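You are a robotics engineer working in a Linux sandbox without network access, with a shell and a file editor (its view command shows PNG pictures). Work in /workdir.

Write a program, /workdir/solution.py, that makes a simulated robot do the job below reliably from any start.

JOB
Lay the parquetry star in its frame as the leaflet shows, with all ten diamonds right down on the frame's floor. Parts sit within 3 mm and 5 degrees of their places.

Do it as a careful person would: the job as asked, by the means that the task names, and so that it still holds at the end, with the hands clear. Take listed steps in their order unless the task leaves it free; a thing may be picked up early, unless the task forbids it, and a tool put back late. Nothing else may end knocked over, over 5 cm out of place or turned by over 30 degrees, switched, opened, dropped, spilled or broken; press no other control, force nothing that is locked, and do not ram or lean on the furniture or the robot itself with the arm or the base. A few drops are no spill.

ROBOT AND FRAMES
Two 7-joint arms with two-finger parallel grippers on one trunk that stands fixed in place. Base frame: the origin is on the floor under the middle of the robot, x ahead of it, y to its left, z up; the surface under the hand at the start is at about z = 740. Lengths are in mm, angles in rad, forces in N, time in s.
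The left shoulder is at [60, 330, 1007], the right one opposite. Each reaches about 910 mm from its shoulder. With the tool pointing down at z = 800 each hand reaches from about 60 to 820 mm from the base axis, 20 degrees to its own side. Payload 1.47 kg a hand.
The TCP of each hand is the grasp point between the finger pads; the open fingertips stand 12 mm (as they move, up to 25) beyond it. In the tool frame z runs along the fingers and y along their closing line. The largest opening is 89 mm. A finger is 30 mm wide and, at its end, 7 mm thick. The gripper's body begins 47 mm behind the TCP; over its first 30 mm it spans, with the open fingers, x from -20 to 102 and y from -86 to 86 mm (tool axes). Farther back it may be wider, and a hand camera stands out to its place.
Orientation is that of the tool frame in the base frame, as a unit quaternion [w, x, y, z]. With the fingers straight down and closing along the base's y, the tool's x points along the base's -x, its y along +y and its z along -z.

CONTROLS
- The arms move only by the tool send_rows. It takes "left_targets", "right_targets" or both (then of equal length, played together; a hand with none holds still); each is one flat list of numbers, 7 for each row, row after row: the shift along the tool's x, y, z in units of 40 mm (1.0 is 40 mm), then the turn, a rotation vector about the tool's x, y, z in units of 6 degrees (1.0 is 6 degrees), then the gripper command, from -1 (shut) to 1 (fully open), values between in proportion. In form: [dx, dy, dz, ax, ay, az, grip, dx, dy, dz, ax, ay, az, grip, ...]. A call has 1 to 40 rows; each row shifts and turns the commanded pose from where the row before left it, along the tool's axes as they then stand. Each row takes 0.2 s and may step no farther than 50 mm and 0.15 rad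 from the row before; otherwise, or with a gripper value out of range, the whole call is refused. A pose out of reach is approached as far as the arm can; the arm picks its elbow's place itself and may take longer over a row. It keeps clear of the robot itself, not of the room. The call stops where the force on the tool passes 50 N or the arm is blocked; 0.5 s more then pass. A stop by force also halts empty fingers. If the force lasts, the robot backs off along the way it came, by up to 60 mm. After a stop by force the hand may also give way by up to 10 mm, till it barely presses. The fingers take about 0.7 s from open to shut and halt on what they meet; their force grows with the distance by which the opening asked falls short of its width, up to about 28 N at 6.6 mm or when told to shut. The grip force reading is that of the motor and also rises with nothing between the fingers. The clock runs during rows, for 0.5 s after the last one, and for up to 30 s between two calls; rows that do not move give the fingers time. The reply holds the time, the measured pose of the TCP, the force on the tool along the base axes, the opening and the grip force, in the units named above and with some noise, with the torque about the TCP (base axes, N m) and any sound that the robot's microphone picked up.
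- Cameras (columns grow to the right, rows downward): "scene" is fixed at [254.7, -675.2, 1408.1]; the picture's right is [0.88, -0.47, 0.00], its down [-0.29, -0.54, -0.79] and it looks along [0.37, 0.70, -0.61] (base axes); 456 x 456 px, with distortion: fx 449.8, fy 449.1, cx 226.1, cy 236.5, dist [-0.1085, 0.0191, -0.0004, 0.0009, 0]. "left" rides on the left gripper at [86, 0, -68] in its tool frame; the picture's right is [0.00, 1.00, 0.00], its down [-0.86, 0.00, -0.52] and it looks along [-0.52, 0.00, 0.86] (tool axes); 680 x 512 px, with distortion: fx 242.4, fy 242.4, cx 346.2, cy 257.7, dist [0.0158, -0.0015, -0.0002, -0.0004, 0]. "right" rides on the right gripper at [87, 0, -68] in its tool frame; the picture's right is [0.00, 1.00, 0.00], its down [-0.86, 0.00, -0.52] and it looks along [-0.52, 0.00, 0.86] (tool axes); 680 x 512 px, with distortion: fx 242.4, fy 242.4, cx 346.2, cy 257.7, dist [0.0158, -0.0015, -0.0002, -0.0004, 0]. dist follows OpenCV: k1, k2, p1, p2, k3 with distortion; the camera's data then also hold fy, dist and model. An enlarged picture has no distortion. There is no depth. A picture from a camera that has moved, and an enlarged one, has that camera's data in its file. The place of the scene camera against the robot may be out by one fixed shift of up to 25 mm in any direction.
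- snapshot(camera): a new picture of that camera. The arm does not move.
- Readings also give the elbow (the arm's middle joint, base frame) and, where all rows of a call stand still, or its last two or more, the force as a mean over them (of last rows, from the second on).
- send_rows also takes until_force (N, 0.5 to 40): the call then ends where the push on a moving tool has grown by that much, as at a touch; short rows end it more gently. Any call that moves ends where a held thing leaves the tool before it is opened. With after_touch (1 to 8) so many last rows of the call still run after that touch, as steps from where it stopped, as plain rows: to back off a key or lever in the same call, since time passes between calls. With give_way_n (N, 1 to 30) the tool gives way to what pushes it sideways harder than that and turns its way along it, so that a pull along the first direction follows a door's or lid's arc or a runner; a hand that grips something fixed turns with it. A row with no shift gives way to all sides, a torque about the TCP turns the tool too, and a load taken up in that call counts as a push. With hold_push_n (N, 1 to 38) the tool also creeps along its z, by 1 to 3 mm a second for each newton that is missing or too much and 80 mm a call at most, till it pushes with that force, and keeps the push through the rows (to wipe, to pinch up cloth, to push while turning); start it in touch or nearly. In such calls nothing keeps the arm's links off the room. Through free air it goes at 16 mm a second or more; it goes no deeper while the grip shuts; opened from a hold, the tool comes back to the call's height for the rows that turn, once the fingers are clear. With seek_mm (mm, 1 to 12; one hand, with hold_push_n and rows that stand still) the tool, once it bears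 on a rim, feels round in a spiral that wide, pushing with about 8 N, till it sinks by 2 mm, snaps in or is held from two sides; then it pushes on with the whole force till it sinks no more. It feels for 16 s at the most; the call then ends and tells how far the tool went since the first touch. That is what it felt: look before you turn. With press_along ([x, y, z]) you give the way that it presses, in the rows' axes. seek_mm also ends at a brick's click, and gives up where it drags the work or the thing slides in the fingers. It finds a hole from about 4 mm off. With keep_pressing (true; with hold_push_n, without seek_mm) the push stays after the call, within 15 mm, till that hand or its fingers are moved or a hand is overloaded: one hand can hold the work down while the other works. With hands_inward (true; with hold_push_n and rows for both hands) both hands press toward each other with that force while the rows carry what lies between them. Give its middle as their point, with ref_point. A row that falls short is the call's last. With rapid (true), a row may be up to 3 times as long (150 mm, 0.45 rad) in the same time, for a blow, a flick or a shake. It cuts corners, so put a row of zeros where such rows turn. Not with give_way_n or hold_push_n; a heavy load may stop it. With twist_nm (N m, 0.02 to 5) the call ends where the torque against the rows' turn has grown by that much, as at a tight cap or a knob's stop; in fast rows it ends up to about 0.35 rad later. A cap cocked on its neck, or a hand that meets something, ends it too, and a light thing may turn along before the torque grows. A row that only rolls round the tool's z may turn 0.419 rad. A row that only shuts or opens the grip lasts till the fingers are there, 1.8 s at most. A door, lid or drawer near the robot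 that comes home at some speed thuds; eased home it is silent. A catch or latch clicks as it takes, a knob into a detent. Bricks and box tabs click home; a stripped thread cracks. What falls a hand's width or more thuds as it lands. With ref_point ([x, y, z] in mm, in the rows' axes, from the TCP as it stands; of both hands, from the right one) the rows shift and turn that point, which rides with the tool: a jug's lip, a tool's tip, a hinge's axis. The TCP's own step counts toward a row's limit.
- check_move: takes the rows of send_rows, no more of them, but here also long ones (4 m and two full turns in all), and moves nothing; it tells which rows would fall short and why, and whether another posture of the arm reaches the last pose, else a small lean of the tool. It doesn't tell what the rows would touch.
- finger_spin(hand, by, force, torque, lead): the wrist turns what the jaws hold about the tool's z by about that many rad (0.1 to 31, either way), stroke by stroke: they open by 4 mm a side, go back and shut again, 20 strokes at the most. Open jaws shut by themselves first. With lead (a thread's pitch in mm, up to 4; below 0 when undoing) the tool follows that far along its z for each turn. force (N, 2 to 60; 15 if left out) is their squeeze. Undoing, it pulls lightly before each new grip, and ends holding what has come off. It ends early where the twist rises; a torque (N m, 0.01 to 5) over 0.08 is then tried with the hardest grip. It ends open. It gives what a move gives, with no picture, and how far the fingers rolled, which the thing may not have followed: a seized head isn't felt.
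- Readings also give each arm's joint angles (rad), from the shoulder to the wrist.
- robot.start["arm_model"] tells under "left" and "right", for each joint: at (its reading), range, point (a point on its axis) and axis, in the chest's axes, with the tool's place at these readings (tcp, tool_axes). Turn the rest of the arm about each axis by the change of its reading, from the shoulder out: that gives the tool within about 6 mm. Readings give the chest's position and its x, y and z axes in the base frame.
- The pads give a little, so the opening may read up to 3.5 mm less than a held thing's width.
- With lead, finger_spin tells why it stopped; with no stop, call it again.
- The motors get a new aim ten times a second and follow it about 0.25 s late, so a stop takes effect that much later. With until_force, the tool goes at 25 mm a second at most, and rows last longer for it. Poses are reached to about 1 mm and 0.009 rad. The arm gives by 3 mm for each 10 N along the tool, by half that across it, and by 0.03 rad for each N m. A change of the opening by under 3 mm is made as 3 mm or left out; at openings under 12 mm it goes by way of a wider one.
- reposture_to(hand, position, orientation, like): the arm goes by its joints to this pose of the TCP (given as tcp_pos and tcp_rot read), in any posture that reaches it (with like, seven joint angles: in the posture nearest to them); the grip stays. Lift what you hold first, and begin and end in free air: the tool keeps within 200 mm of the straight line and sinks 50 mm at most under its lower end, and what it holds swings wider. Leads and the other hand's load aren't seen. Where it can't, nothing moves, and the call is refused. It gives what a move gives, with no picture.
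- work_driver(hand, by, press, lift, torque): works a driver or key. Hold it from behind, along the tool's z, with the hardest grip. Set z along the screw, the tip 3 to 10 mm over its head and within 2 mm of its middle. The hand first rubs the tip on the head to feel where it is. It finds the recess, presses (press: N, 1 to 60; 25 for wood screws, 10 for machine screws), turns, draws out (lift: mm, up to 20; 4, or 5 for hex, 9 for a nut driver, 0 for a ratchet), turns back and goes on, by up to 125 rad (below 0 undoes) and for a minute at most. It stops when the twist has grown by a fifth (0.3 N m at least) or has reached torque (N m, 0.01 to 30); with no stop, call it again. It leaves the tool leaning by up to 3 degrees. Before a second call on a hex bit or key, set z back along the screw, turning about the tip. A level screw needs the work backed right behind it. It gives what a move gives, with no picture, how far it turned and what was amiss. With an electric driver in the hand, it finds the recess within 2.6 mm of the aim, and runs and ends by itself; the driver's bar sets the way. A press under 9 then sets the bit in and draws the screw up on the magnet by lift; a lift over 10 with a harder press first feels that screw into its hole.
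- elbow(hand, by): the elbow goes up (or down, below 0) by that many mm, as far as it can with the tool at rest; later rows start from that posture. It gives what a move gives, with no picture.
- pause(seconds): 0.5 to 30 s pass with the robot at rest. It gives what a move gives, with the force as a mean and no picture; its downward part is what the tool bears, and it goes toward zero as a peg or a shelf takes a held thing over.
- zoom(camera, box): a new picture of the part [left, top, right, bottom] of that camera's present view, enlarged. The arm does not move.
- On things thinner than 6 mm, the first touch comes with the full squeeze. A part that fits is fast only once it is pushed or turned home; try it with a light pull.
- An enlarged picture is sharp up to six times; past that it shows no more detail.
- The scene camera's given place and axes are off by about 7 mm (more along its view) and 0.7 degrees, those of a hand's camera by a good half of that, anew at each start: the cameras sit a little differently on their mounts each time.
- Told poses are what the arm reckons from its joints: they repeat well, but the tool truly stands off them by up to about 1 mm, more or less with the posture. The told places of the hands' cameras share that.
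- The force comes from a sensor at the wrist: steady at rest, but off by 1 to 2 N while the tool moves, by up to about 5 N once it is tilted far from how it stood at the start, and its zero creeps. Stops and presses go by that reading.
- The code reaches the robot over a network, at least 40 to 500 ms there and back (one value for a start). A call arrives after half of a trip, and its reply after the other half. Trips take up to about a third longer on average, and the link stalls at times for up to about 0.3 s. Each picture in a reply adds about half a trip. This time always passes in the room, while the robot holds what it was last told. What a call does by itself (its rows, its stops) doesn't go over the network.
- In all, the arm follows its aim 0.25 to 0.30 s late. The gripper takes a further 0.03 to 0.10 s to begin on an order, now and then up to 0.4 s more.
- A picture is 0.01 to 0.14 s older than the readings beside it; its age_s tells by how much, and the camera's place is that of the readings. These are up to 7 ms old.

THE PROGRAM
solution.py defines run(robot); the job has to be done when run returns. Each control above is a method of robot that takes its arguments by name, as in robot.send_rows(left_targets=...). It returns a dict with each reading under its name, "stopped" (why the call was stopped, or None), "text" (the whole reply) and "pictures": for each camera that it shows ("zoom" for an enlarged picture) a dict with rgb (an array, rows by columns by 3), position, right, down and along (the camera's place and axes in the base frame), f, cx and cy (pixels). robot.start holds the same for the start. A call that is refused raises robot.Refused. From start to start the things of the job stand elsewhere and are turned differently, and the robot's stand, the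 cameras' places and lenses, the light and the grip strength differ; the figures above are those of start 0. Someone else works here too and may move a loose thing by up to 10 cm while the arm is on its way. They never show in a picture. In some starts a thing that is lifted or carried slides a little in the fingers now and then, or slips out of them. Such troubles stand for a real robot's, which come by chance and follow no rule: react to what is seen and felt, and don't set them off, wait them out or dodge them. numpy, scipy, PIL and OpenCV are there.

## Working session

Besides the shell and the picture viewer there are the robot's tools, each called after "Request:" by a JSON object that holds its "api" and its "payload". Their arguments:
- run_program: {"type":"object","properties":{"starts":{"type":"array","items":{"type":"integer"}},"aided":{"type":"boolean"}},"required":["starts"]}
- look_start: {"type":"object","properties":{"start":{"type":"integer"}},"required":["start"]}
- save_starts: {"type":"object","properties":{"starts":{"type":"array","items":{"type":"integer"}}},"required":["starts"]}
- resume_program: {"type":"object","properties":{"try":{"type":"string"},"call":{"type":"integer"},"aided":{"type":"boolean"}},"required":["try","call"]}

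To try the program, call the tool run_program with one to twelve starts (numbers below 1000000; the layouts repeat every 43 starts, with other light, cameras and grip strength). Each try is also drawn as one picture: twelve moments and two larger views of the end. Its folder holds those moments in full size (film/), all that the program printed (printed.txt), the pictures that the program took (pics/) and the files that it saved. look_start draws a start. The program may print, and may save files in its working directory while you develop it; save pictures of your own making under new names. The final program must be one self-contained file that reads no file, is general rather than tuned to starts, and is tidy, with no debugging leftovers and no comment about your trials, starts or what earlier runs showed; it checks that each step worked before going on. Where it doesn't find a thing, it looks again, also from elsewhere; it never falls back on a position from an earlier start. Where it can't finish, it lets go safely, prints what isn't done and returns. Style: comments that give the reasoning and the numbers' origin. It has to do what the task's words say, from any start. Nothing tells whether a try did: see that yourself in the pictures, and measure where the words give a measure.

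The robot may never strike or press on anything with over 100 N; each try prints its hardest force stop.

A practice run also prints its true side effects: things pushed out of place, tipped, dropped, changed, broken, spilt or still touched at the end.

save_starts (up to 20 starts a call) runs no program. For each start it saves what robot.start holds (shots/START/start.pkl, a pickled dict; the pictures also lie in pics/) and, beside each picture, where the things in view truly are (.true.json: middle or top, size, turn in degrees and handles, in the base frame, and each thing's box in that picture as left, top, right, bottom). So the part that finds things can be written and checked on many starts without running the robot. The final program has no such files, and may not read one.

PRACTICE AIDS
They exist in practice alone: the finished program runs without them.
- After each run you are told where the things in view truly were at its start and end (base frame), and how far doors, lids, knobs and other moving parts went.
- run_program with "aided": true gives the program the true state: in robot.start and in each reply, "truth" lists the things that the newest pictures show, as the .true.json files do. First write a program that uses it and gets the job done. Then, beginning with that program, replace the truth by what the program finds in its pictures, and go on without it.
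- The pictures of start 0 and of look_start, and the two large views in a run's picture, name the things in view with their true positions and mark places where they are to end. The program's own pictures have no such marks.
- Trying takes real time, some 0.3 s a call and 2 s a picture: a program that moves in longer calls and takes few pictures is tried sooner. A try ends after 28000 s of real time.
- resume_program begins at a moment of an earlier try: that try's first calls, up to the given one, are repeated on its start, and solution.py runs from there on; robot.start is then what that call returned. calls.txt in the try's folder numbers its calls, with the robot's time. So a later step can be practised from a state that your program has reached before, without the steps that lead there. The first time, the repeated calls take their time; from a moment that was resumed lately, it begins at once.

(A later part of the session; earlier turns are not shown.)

Request:
{"api": "run_program", "payload": {"starts": [4378,5778,7392,2202,9087,4085,4759,9670,3820,6924]}}

```text
start 4378: the program ran to its end; ended at 592 s after 347 calls; force stops 0; side effects: none; picture: runs/039_start4378/film.png
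truly, at the start (base frame, mm): broad diamond middle [474.0, 219.0, 750.0], turned -160.0 degrees; broad diamond middle [496.0, 347.0, 750.0], turned -58.0 degrees; broad diamond middle [610.0, 328.0, 750.0], turned -112.0 degrees; broad diamond middle [677.0, 225.0, 750.0], turned -110.0 degrees; broad diamond middle [716.0, 319.0, 750.0], turned -89.0 degrees; slim diamond middle [492.0, -116.0, 750.0], turned -77.0 degrees; slim diamond middle [514.0, -227.0, 750.0], turned -82.0 degrees; slim diamond middle [625.0, -178.0, 750.0], turned -86.0 degrees; slim diamond middle [670.0, -124.0, 750.0], turned -94.0 degrees; slim diamond middle [664.0, -239.0, 750.0], turned -64.0 degrees; drawer front middle [535.0, -365.0, 808.0], turned 0.0 degrees; divider middle [595.0, -365.0, 800.0], turned 0.0 degrees; ten-sided frame middle [585.0, 50.0, 752.0], turned -90.0 degrees; divider middle [645.0, -365.0, 800.0], turned 0.0 degrees; slotted block middle [620.0, -365.0, 755.0], turned 0.0 degrees; drawer back middle [695.0, -365.0, 808.0], turned 0.0 degrees
truly, at the end (base frame, mm): broad diamond middle [626.0, 50.0, 761.0], turned -90.0 degrees; broad diamond middle [598.0, 88.0, 761.0], turned -18.0 degrees; broad diamond middle [553.0, 26.0, 761.0], turned -54.0 degrees; broad diamond middle [553.0, 74.0, 761.0], turned -126.0 degrees; broad diamond middle [598.0, 12.0, 761.0], turned 18.0 degrees; slim diamond middle [639.0, 88.0, 761.0], turned -144.0 degrees; slim diamond middle [520.0, 49.0, 761.0], turned -1.0 degrees; slim diamond middle [566.0, 112.0, 761.0], turned -72.0 degrees; slim diamond middle [565.0, -12.0, 761.0], turned -107.0 degrees; slim diamond middle [638.0, 12.0, 761.0], turned -36.0 degrees; drawer front middle [535.0, -365.0, 808.0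], turned 0.0 degrees; brass finial middle [488.0, 590.0, 895.0], turned -180.0 degrees; divider middle [595.0, -365.0, 800.0], turned 0.0 degrees; spindle middle [534.0, 590.0, 816.0], turned -180.0 degrees; divider middle [645.0, -365.0, 800.0], turned 0.0 degrees; slotted block middle [620.0, -365.0, 755.0], turned 0.0 degrees
Trying again: the diamond slipped out of the fingers
Trying again: the diamond slipped out of the fingers
Trying again: the diamond slipped out of the fingers
The star is laid.

start 5778: the program ran to its end; ended at 622 s after 334 calls; force stops 0; side effects: none; picture: runs/039_start5778/film.png
truly, at the start (base frame, mm): broad diamond middle [578.0, 268.0, 750.0], turned -77.0 degrees; broad diamond middle [570.0, 387.0, 750.0], turned -90.0 degrees; broad diamond middle [668.0, 362.0, 750.0], turned -90.0 degrees; broad diamond middle [752.0, 271.0, 750.0], turned -105.0 degrees; broad diamond middle [770.0, 375.0, 750.0], turned -83.0 degrees; slim diamond middle [616.0, -81.0, 750.0], turned -85.0 degrees; slim diamond middle [640.0, -214.0, 750.0], turned -99.0 degrees; slim diamond middle [662.0, -147.0, 750.0], turned -76.0 degrees; slim diamond middle [734.0, -56.0, 750.0], turned -85.0 degrees; slim diamond middle [770.0, -158.0, 750.0], turned -81.0 degrees; lower drawer side middle [620.0, -530.0, 755.0], turned -90.0 degrees; drawer front middle [585.0, -315.0, 808.0], turned 0.0 degrees; divider middle [645.0, -315.0, 800.0], turned 0.0 degrees; brass finial middle [538.0, 640.0, 895.0], turned -180.0 degrees
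truly, at the end (base frame, mm): broad diamond middle [648.0, 139.0, 761.0], turned -18.0 degrees; broad diamond middle [675.0, 101.0, 761.0], turned -90.0 degrees; broad diamond middle [602.0, 78.0, 761.0], turned -54.0 degrees; broad diamond middle [603.0, 125.0, 761.0], turned -126.0 degrees; broad diamond middle [646.0, 62.0, 761.0], turned 18.0 degrees; slim diamond middle [688.0, 139.0, 761.0], turned -144.0 degrees; slim diamond middle [688.0, 62.0, 761.0], turned 144.0 degrees; slim diamond middle [615.0, 163.0, 761.0], turned -72.0 degrees; slim diamond middle [570.0, 101.0, 761.0], turned 180.0 degrees; slim diamond middle [615.0, 38.0, 761.0], turned -108.0 degrees; drawer front middle [585.0, -315.0, 808.0], turned 0.0 degrees; brass finial middle [538.0, 640.0, 895.0], turned -180.0 degrees; divider middle [645.0, -315.0, 800.0], turned 0.0 degrees; divider middle [695.0, -315.0, 800.0], turned 0.0 degrees; slotted block middle [670.0, -315.0, 755.0], turned 0.0 degrees; lower drawer side middle [620.0, -530.0, 755.0], turned -90.0 degrees
The star is laid.

start 7392: the program ran to its end; ended at 672 s after 335 calls; force stops 0; side effects: none; picture: runs/039_start7392/film.png
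truly, at the start (base frame, mm): broad diamond middle [513.0, 71.0, 750.0], turned -75.0 degrees; broad diamond middle [455.0, 161.0, 750.0], turned -80.0 degrees; broad diamond middle [611.0, 164.0, 750.0], turned -74.0 degrees; broad diamond middle [723.0, 88.0, 750.0], turned -101.0 degrees; broad diamond middle [721.0, 201.0, 750.0], turned -80.0 degrees; slim diamond middle [455.0, -281.0, 750.0], turned -92.0 degrees; slim diamond middle [493.0, -400.0, 750.0], turned -64.0 degrees; slim diamond middle [601.0, -288.0, 750.0], turned -48.0 degrees; slim diamond middle [710.0, -264.0, 750.0], turned -90.0 degrees; slim diamond middle [685.0, -371.0, 750.0], turned -83.0 degrees; brass finial middle [488.0, 440.0, 895.0], turned -180.0 degrees; spindle middle [534.0, 440.0, 816.0], turned -180.0 degrees; top rail middle [600.0, 440.0, 868.0], turned 180.0 degrees; spindle middle [578.0, 440.0, 816.0], turned 180.0 degrees; spindle middle [622.0, 440.0, 816.0], turned 180.0 degrees; gallery base middle [600.0, 440.0, 816.0], turned -180.0 degrees
truly, at the end (base frame, mm): broad diamond middle [598.0, -62.0, 761.0], turned -18.0 degrees; broad diamond middle [626.0, -100.0, 761.0], turned -90.0 degrees; broad diamond middle [553.0, -76.0, 761.0], turned -127.0 degrees; broad diamond middle [552.0, -124.0, 761.0], turned -54.0 degrees; broad diamond middle [597.0, -138.0, 761.0], turned 18.0 degrees; slim diamond middle [639.0, -62.0, 761.0], turned -144.0 degrees; slim diamond middle [565.0, -162.0, 761.0], turned -108.0 degrees; slim diamond middle [565.0, -37.0, 761.0], turned -72.0 degrees; slim diamond middle [520.0, -99.0, 761.0], turned 179.0 degrees; slim diamond middle [639.0, -138.0, 761.0], turned 144.0 degrees; brass finial middle [488.0, 440.0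, 895.0], turned -180.0 degrees; spindle middle [534.0, 440.0, 816.0], turned -180.0 degrees; top rail middle [600.0, 440.0, 868.0], turned 180.0 degrees; spindle middle [578.0, 440.0, 816.0], turned 180.0 degrees; drawer front middle [535.0, -515.0, 808.0], turned 0.0 degrees; spindle middle [622.0, 440.0, 816.0], turned 180.0 degrees
The star is laid.

start 2202: the program ran to its end; ended at 674 s after 315 calls; force stops 0; side effects: none; picture: runs/039_start2202/film.png
truly, at the start (base frame, mm): broad diamond middle [522.0, 224.0, 750.0], turned -85.0 degrees; broad diamond middle [385.0, 239.0, 750.0], turned -47.0 degrees; broad diamond middle [598.0, 323.0, 750.0], turned -71.0 degrees; broad diamond middle [715.0, 224.0, 750.0], turned -98.0 degrees; broad diamond middle [720.0, 342.0, 750.0], turned -95.0 degrees; slim diamond middle [394.0, -79.0, 750.0], turned -56.0 degrees; slim diamond middle [564.0, -244.0, 750.0], turned 94.0 degrees; slim diamond middle [531.0, -159.0, 750.0], turned -105.0 degrees; slim diamond middle [724.0, -138.0, 750.0], turned -29.0 degrees; slim diamond middle [681.0, -270.0, 750.0], turned -79.0 degrees; ten-sided frame middle [585.0, 50.0, 752.0], turned -90.0 degrees; drawer front middle [535.0, -365.0, 808.0], turned 0.0 degrees; divider middle [595.0, -365.0, 800.0], turned 0.0 degrees; divider middle [645.0, -365.0, 800.0], turned 0.0 degrees; slotted block middle [620.0, -365.0, 755.0], turned 0.0 degrees; brass finial middle [488.0, 590.0, 895.0], turned -180.0 degrees
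truly, at the end (base frame, mm): broad diamond middle [626.0, 50.0, 761.0], turned -90.0 degrees; broad diamond middle [552.0, 27.0, 761.0], turned -54.0 degrees; broad diamond middle [598.0, 88.0, 761.0], turned -18.0 degrees; broad diamond middle [552.0, 74.0, 761.0], turned -126.0 degrees; broad diamond middle [598.0, 12.0, 761.0], turned 18.0 degrees; slim diamond middle [565.0, 112.0, 761.0], turned -72.0 degrees; slim diamond middle [520.0, 50.0, 761.0], turned 180.0 degrees; slim diamond middle [638.0, 88.0, 761.0], turned -144.0 degrees; slim diamond middle [565.0, -12.0, 761.0], turned 72.0 degrees; slim diamond middle [638.0, 11.0, 761.0], turned 144.0 degrees; drawer front middle [535.0, -365.0, 808.0], turned 0.0 degrees; brass finial middle [488.0, 590.0, 895.0], turned -180.0 degrees; divider middle [595.0, -365.0, 800.0], turned 0.0 degrees; spindle middle [534.0, 590.0, 816.0], turned -180.0 degrees; divider middle [645.0, -365.0, 800.0], turned 0.0 degrees; slotted block middle [620.0, -365.0, 755.0], turned 0.0 degrees
The star is laid.

start 9087: the program ran to its end; ended at 566 s after 329 calls; force stops 0; side effects: none; picture: runs/039_start9087/film.png
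truly, at the start (base frame, mm): broad diamond middle [456.0, 212.0, 750.0], turned -66.0 degrees; broad diamond middle [494.0, 331.0, 750.0], turned -83.0 degrees; broad diamond middle [600.0, 276.0, 750.0], turned -82.0 degrees; broad diamond middle [716.0, 236.0, 750.0], turned -96.0 degrees; broad diamond middle [627.0, 364.0, 750.0], turned -84.0 degrees; slim diamond middle [500.0, -134.0, 750.0], turned -59.0 degrees; slim diamond middle [530.0, -237.0, 750.0], turned 10.0 degrees; slim diamond middle [625.0, -178.0, 750.0], turned -86.0 degrees; slim diamond middle [671.0, -107.0, 750.0], turned -101.0 degrees; slim diamond middle [681.0, -257.0, 750.0], turned -75.0 degrees; drawer front middle [535.0, -365.0, 808.0], turned 0.0 degrees; brass finial middle [488.0, 590.0, 895.0], turned -180.0 degrees; divider middle [595.0, -365.0, 800.0], turned 0.0 degrees; ten-sided frame middle [585.0, 50.0, 752.0], turned -90.0 degrees; divider middle [645.0, -365.0, 800.0], turned 0.0 degrees; top rail middle [600.0, 590.0, 868.0], turned 180.0 degrees
truly, at the end (base frame, mm): broad diamond middle [625.0, 51.0, 761.0], turned -89.0 degrees; broad diamond middle [553.0, 74.0, 761.0], turned -126.0 degrees; broad diamond middle [597.0, 89.0, 761.0], turned -18.0 degrees; broad diamond middle [596.0, 12.0, 761.0], turned 18.0 degrees; broad diamond middle [552.0, 26.0, 761.0], turned -54.0 degrees; slim diamond middle [638.0, 89.0, 761.0], turned -144.0 degrees; slim diamond middle [519.0, 50.0, 761.0], turned 0.0 degrees; slim diamond middle [565.0, 112.0, 761.0], turned -72.0 degrees; slim diamond middle [565.0, -13.0, 761.0], turned -108.0 degrees; slim diamond middle [637.0, 12.0, 761.0], turned -37.0 degrees; drawer front middle [535.0, -365.0, 808.0], turned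 0.0 degrees; brass finial middle [488.0, 590.0, 895.0], turned -180.0 degrees; divider middle [595.0, -365.0, 800.0], turned 0.0 degrees; spindle middle [534.0, 590.0, 816.0], turned -180.0 degrees; divider middle [645.0, -365.0, 800.0], turned 0.0 degrees; slotted block middle [620.0, -365.0, 755.0], turned 0.0 degrees
The star is laid.

start 4085: the program ran to its end; ended at 660 s after 333 calls; force stops 0; side effects: none; picture: runs/039_start4085/film.png
truly, at the start (base frame, mm): broad diamond middle [572.0, 134.0, 750.0], turned -81.0 degrees; broad diamond middle [592.0, 276.0, 750.0], turned -98.0 degrees; broad diamond middle [674.0, 171.0, 750.0], turned -87.0 degrees; broad diamond middle [770.0, 130.0, 750.0], turned -99.0 degrees; broad diamond middle [732.0, 287.0, 750.0], turned -86.0 degrees; slim diamond middle [489.0, -195.0, 750.0], turned -101.0 degrees; slim diamond middle [549.0, -254.0, 750.0], turned -88.0 degrees; slim diamond middle [602.0, -327.0, 750.0], turned -67.0 degrees; slim diamond middle [707.0, -243.0, 750.0], turned -83.0 degrees; slim diamond middle [750.0, -364.0, 750.0], turned -75.0 degrees; drawer front middle [585.0, -465.0, 808.0], turned 0.0 degrees; ten-sided frame middle [635.0, -50.0, 752.0], turned -90.0 degrees; divider middle [645.0, -465.0, 800.0], turned 0.0 degrees; divider middle [695.0, -465.0, 800.0], turned 0.0 degrees; slotted block middle [670.0, -465.0, 755.0], turned 0.0 degrees; drawer back middle [745.0, -465.0, 808.0], turned 0.0 degrees
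truly, at the end (base frame, mm): broad diamond middle [675.0, -50.0, 761.0], turned -90.0 degrees; broad diamond middle [602.0, -26.0, 761.0], turned -126.0 degrees; broad diamond middle [602.0, -73.0, 761.0], turned -54.0 degrees; broad diamond middle [647.0, -88.0, 761.0], turned -162.0 degrees; broad diamond middle [647.0, -11.0, 761.0], turned -18.0 degrees; slim diamond middle [615.0, -112.0, 761.0], turned -108.0 degrees; slim diamond middle [688.0, -12.0, 761.0], turned -144.0 degrees; slim diamond middle [570.0, -50.0, 761.0], turned 0.0 degrees; slim diamond middle [616.0, 13.0, 761.0], turned -72.0 degrees; slim diamond middle [688.0, -88.0, 761.0], turned -36.0 degrees; brass finial middle [538.0, 490.0, 895.0], turned -180.0 degrees; spindle middle [584.0, 490.0, 816.0], turned -180.0 degrees; drawer front middle [585.0, -465.0, 808.0], turned 0.0 degrees; top rail middle [650.0, 490.0, 868.0], turned 180.0 degrees; spindle middle [628.0, 490.0, 816.0], turned 180.0 degrees; divider middle [645.0, -465.0, 800.0], turned 0.0 degrees
Trying again: the fingers met something on their way down
The star is laid.

start 4759: the program ran to its end; ended at 1106 s after 554 calls; force stops 0; side effects: none; picture: runs/039_start4759/film.png
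truly, at the start (base frame, mm): broad diamond middle [517.0, 221.0, 750.0], turned -81.0 degrees; broad diamond middle [517.0, 371.0, 750.0], turned -73.0 degrees; broad diamond middle [625.0, 234.0, 750.0], turned -90.0 degrees; broad diamond middle [720.0, 230.0, 750.0], turned -99.0 degrees; broad diamond middle [654.0, 386.0, 750.0], turned -56.0 degrees; slim diamond middle [502.0, -134.0, 750.0], turned -61.0 degrees; slim diamond middle [429.0, -214.0, 750.0], turned -82.0 degrees; slim diamond middle [615.0, -147.0, 750.0], turned -100.0 degrees; slim diamond middle [720.0, -130.0, 750.0], turned -99.0 degrees; slim diamond middle [694.0, -249.0, 750.0], turned -51.0 degrees; brass finial middle [488.0, 590.0, 895.0], turned -180.0 degrees; top rail middle [600.0, 590.0, 868.0], turned 180.0 degrees; spindle middle [534.0, 590.0, 816.0], turned -180.0 degrees; spindle middle [578.0, 590.0, 816.0], turned 180.0 degrees; spindle middle [622.0, 590.0, 816.0], turned 180.0 degrees; brass finial middle [712.0, 590.0, 895.0], turned -180.0 degrees
truly, at the end (base frame, mm): broad diamond middle [558.0, 32.0, 761.0], turned -54.0 degrees; broad diamond middle [557.0, 79.0, 761.0], turned -126.0 degrees; broad diamond middle [631.0, 57.0, 761.0], turned -89.0 degrees; broad diamond middle [603.0, 18.0, 761.0], turned 19.0 degrees; broad diamond middle [602.0, 94.0, 761.0], turned -17.0 degrees; slim diamond middle [642.0, 95.0, 761.0], turned -143.0 degrees; slim diamond middle [570.0, 117.0, 761.0], turned -72.0 degrees; slim diamond middle [525.0, 54.0, 761.0], turned 0.0 degrees; slim diamond middle [570.0, -7.0, 761.0], turned -107.0 degrees; slim diamond middle [644.0, 18.0, 761.0], turned -35.0 degrees; drawer front middle [535.0, -365.0, 808.0], turned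 0.0 degrees; brass finial middle [488.0, 590.0, 895.0], turned -180.0 degrees; divider middle [595.0, -365.0, 800.0], turned 0.0 degrees; spindle middle [534.0, 590.0, 816.0], turned -180.0 degrees; divider middle [645.0, -365.0, 800.0], turned 0.0 degrees; top rail middle [600.0, 590.0, 868.0], turned 180.0 degrees
Trying again: the diamond slipped out of the fingers
Trying again: the fingers did not close on the sides of the diamond
Trying again: the diamond has slid in the fingers
Trying again: the diamond slipped out of the fingers
Trying again: the diamond does not go into its place
Trying again: the diamond does not go into its place
Trying again: the diamond does not go into its place
Trying again: the diamond does not go into its place
Trying again: the diamond does not go into its place
Trying again: the diamond slipped out of the fingers
The star is laid.

start 9670: the program ran to its end; ended at 562 s after 295 calls; force stops 0; side effects: none; picture: runs/039_start9670/film.png
truly, at the start (base frame, mm): broad diamond middle [446.0, 219.0, 750.0], turned -48.0 degrees; broad diamond middle [523.0, 342.0, 750.0], turned -89.0 degrees; broad diamond middle [613.0, 244.0, 750.0], turned 6.0 degrees; broad diamond middle [705.0, 242.0, 750.0], turned -82.0 degrees; broad diamond middle [719.0, 360.0, 750.0], turned -95.0 degrees; slim diamond middle [554.0, -126.0, 750.0], turned -86.0 degrees; slim diamond middle [520.0, -252.0, 750.0], turned -115.0 degrees; slim diamond middle [601.0, -183.0, 750.0], turned -85.0 degrees; slim diamond middle [718.0, -154.0, 750.0], turned -94.0 degrees; slim diamond middle [675.0, -266.0, 750.0], turned -67.0 degrees; drawer front middle [535.0, -365.0, 808.0], turned 0.0 degrees; divider middle [595.0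, -365.0, 800.0], turned 0.0 degrees; ten-sided frame middle [585.0, 50.0, 752.0], turned -90.0 degrees; divider middle [645.0, -365.0, 800.0], turned 0.0 degrees; slotted block middle [620.0, -365.0, 755.0], turned 0.0 degrees; drawer back middle [695.0, -365.0, 808.0], turned 0.0 degrees
truly, at the end (base frame, mm): broad diamond middle [625.0, 51.0, 761.0], turned -90.0 degrees; broad diamond middle [553.0, 74.0, 761.0], turned -126.0 degrees; broad diamond middle [598.0, 89.0, 761.0], turned -18.0 degrees; broad diamond middle [553.0, 27.0, 761.0], turned -54.0 degrees; broad diamond middle [598.0, 12.0, 761.0], turned 18.0 degrees; slim diamond middle [639.0, 89.0, 761.0], turned -144.0 degrees; slim diamond middle [520.0, 50.0, 761.0], turned 179.0 degrees; slim diamond middle [566.0, 113.0, 761.0], turned -72.0 degrees; slim diamond middle [565.0, -12.0, 761.0], turned -108.0 degrees; slim diamond middle [638.0, 12.0, 761.0], turned -36.0 degrees; drawer front middle [535.0, -365.0, 808.0], turned 0.0 degrees; brass finial middle [488.0, 590.0, 895.0], turned -180.0 degrees; divider middle [595.0, -365.0, 800.0], turned 0.0 degrees; spindle middle [534.0, 590.0, 816.0], turned -180.0 degrees; divider middle [645.0, -365.0, 800.0], turned 0.0 degrees; slotted block middle [620.0, -365.0, 755.0], turned 0.0 degrees
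The star is laid.

start 3820: the program ran to its end; ended at 595 s after 330 calls; force stops 0; side effects: none; picture: runs/039_start3820/film.png
truly, at the start (base frame, mm): broad diamond middle [536.0, 220.0, 750.0], turned -76.0 degrees; broad diamond middle [660.0, 374.0, 750.0], turned -84.0 degrees; broad diamond middle [662.0, 268.0, 750.0], turned -82.0 degrees; broad diamond middle [762.0, 232.0, 750.0], turned -89.0 degrees; broad diamond middle [777.0, 310.0, 750.0], turned -91.0 degrees; slim diamond middle [621.0, -113.0, 750.0], turned -72.0 degrees; slim diamond middle [489.0, -116.0, 750.0], turned -90.0 degrees; slim diamond middle [567.0, -216.0, 750.0], turned -118.0 degrees; slim diamond middle [746.0, -132.0, 750.0], turned -65.0 degrees; slim diamond middle [695.0, -247.0, 750.0], turned -65.0 degrees; brass finial middle [538.0, 590.0, 895.0], turned -180.0 degrees; ten-sided frame middle [635.0, 50.0, 752.0], turned -90.0 degrees; drawer front middle [585.0, -365.0, 808.0], turned 0.0 degrees; divider middle [645.0, -365.0, 800.0], turned 0.0 degrees; spindle middle [584.0, 590.0, 816.0], turned -180.0 degrees; top rail middle [650.0, 590.0, 868.0], turned 180.0 degrees
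truly, at the end (base frame, mm): broad diamond middle [603.0, 74.0, 761.0], turned -126.0 degrees; broad diamond middle [648.0, 88.0, 761.0], turned -18.0 degrees; broad diamond middle [676.0, 50.0, 761.0], turned -90.0 degrees; broad diamond middle [603.0, 27.0, 761.0], turned -54.0 degrees; broad diamond middle [647.0, 12.0, 761.0], turned 18.0 degrees; slim diamond middle [616.0, 112.0, 761.0], turned -72.0 degrees; slim diamond middle [689.0, 88.0, 761.0], turned -144.0 degrees; slim diamond middle [570.0, 50.0, 761.0], turned 180.0 degrees; slim diamond middle [688.0, 12.0, 761.0], turned -37.0 degrees; slim diamond middle [615.0, -12.0, 761.0], turned -108.0 degrees; drawer front middle [585.0, -365.0, 808.0], turned 0.0 degrees; brass finial middle [538.0, 590.0, 895.0], turned -180.0 degrees; divider middle [645.0, -365.0, 800.0], turned 0.0 degrees; spindle middle [584.0, 590.0, 816.0], turned -180.0 degrees; divider middle [695.0, -365.0, 800.0], turned 0.0 degrees; slotted block middle [670.0, -365.0, 755.0], turned 0.0 degrees
Trying again: the diamond slipped out of the fingers
The star is laid.

start 6924: the program ran to its end; ended at 613 s after 331 calls; force stops 0; side effects: none; picture: runs/039_start6924/film.png
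truly, at the start (base frame, mm): broad diamond middle [501.0, 167.0, 750.0], turned -71.0 degrees; broad diamond middle [541.0, 307.0, 750.0], turned -77.0 degrees; broad diamond middle [618.0, 218.0, 750.0], turned -85.0 degrees; broad diamond middle [725.0, 177.0, 750.0], turned -99.0 degrees; broad diamond middle [679.0, 325.0, 750.0], turned -86.0 degrees; slim diamond middle [485.0, -160.0, 750.0], turned -91.0 degrees; slim diamond middle [402.0, -285.0, 750.0], turned -172.0 degrees; slim diamond middle [562.0, -265.0, 750.0], turned -49.0 degrees; slim diamond middle [677.0, -182.0, 750.0], turned -96.0 degrees; slim diamond middle [701.0, -250.0, 750.0], turned -79.0 degrees; drawer front middle [535.0, -415.0, 808.0], turned 0.0 degrees; divider middle [595.0, -415.0, 800.0], turned 0.0 degrees; brass finial middle [488.0, 540.0, 895.0], turned -180.0 degrees; ten-sided frame middle [585.0, 0.0, 752.0], turned -90.0 degrees; divider middle [645.0, -415.0, 800.0], turned 0.0 degrees; slotted block middle [620.0, -415.0, 755.0], turned 0.0 degrees
truly, at the end (base frame, mm): broad diamond middle [626.0, 1.0, 761.0], turned -90.0 degrees; broad diamond middle [598.0, 38.0, 761.0], turned -18.0 degrees; broad diamond middle [553.0, -24.0, 761.0], turned -54.0 degrees; broad diamond middle [598.0, -39.0, 761.0], turned 18.0 degrees; broad diamond middle [553.0, 23.0, 761.0], turned -126.0 degrees; slim diamond middle [638.0, 38.0, 761.0], turned -144.0 degrees; slim diamond middle [520.0, 0.0, 761.0], turned 0.0 degrees; slim diamond middle [638.0, -38.0, 761.0], turned -36.0 degrees; slim diamond middle [565.0, -62.0, 761.0], turned -108.0 degrees; slim diamond middle [565.0, 61.0, 761.0], turned -72.0 degrees; brass finial middle [488.0, 540.0, 895.0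], turned -180.0 degrees; drawer front middle [535.0, -415.0, 808.0], turned 0.0 degrees; spindle middle [534.0, 540.0, 816.0], turned -180.0 degrees; divider middle [595.0, -415.0, 800.0], turned 0.0 degrees; top rail middle [600.0, 540.0, 868.0], turned 180.0 degrees; spindle middle [578.0, 540.0, 816.0], turned 180.0 degrees
Trying again: the diamond has slid in the fingers
Trying again: the diamond slipped out of the fingers
Trying again: the diamond slipped out of the fingers
The star is laid.
```

View /workdir/runs/039_start4759/film.png

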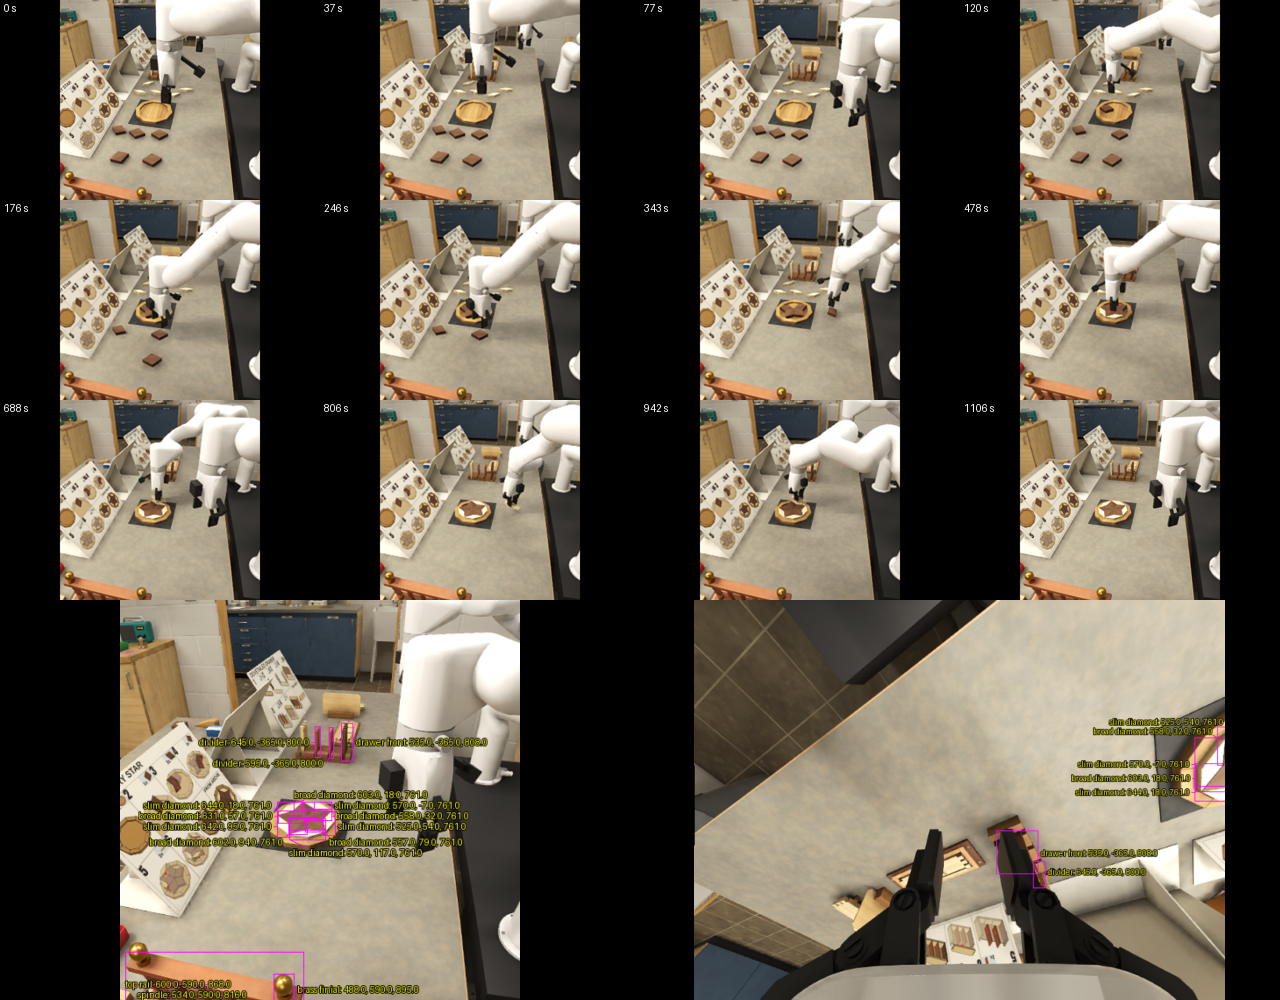

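```bash
cd /workdir && cat runs/039_start4759/printed.txt; ls runs/039_start4759 runs/039_start4759/pics | head -150; wc -l runs/039_start4759/calls.txt; head -5 runs/039_start4759/calls.txt
```

```text
Trying again: the diamond slipped out of the fingers
Trying again: the fingers did not close on the sides of the diamond
Trying again: the diamond has slid in the fingers
Trying again: the diamond slipped out of the fingers
Trying again: the diamond does not go into its place
Trying again: the diamond does not go into its place
Trying again: the diamond does not go into its place
Trying again: the diamond does not go into its place
Trying again: the diamond does not go into its place
Trying again: the diamond slipped out of the fingers
The star is laid.
runs/039_start4759:
calls.txt
film
film.png
pics
printed.txt
solution.py

runs/039_start4759/pics:
000_left.json
000_left.png
000_right.json
000_right.png
000_scene.json
000_scene.png
006_zoom.json
006_zoom.png
017_zoom.json
017_zoom.png
019_zoom.json
019_zoom.png
022_zoom.json
022_zoom.png
026_zoom.json
026_zoom.png
037_zoom.json
037_zoom.png
040_zoom.json
040_zoom.png
042_zoom.json
042_zoom.png
045_zoom.json
045_zoom.png
051_zoom.json
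051_zoom.png
059_zoom.json
059_zoom.png
077_zoom.json
077_zoom.png
080_zoom.json
080_zoom.png
088_zoom.json
088_zoom.png
109_zoom.json
109_zoom.png
113_zoom.json
113_zoom.png
122_zoom.json
122_zoom.png
126_zoom.json
126_zoom.png
135_zoom.json
135_zoom.png
152_zoom.json
152_zoom.png
156_zoom.json
156_zoom.png
163_zoom.json
163_zoom.png
177_zoom.json
177_zoom.png
182_zoom.json
182_zoom.png
192_zoom.json
192_zoom.png
195_zoom.json
195_zoom.png
202_zoom.json
202_zoom.png
213_zoom.json
213_zoom.png
220_zoom.json
220_zoom.png
239_zoom.json
239_zoom.png
242_zoom.json
242_zoom.png
249_zoom.json
249_zoom.png
267_zoom.json
267_zoom.png
270_zoom.json
270_zoom.png
277_zoom.json
277_zoom.png
295_zoom.json
295_zoom.png
302_zoom.json
302_zoom.png
309_zoom.json
309_zoom.png
329_zoom.json
329_zoom.png
332_zoom.json
332_zoom.png
340_zoom.json
340_zoom.png
346_zoom.json
346_zoom.png
348_zoom.json
348_zoom.png
351_zoom.json
351_zoom.png
355_zoom.json
355_zoom.png
361_zoom.json
361_zoom.png
364_zoom.json
364_zoom.png
371_zoom.json
371_zoom.png
375_zoom.json
375_zoom.png
379_zoom.json
379_zoom.png
383_zoom.json
383_zoom.png
387_zoom.json
387_zoom.png
400_zoom.json
400_zoom.png
407_zoom.json
407_zoom.png
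411_zoom.json
411_zoom.png
415_zoom.json
415_zoom.png
419_zoom.json
419_zoom.png
424_zoom.json
424_zoom.png
438_zoom.json
438_zoom.png
447_zoom.json
447_zoom.png
453_zoom.json
453_zoom.png
457_zoom.json
457_zoom.png
461_zoom.json
461_zoom.png
465_zoom.json
465_zoom.png
478_zoom.json
478_zoom.png
485_zoom.json
485_zoom.png
489_zoom.json
489_zoom.png
493_zoom.json
554 runs/039_start4759/calls.txt
1 2.0 s reposture_to
2 4.5 s reposture_to
3 7.4 s send_rows
4 8.8 s send_rows
5 9.1 s zoom
```

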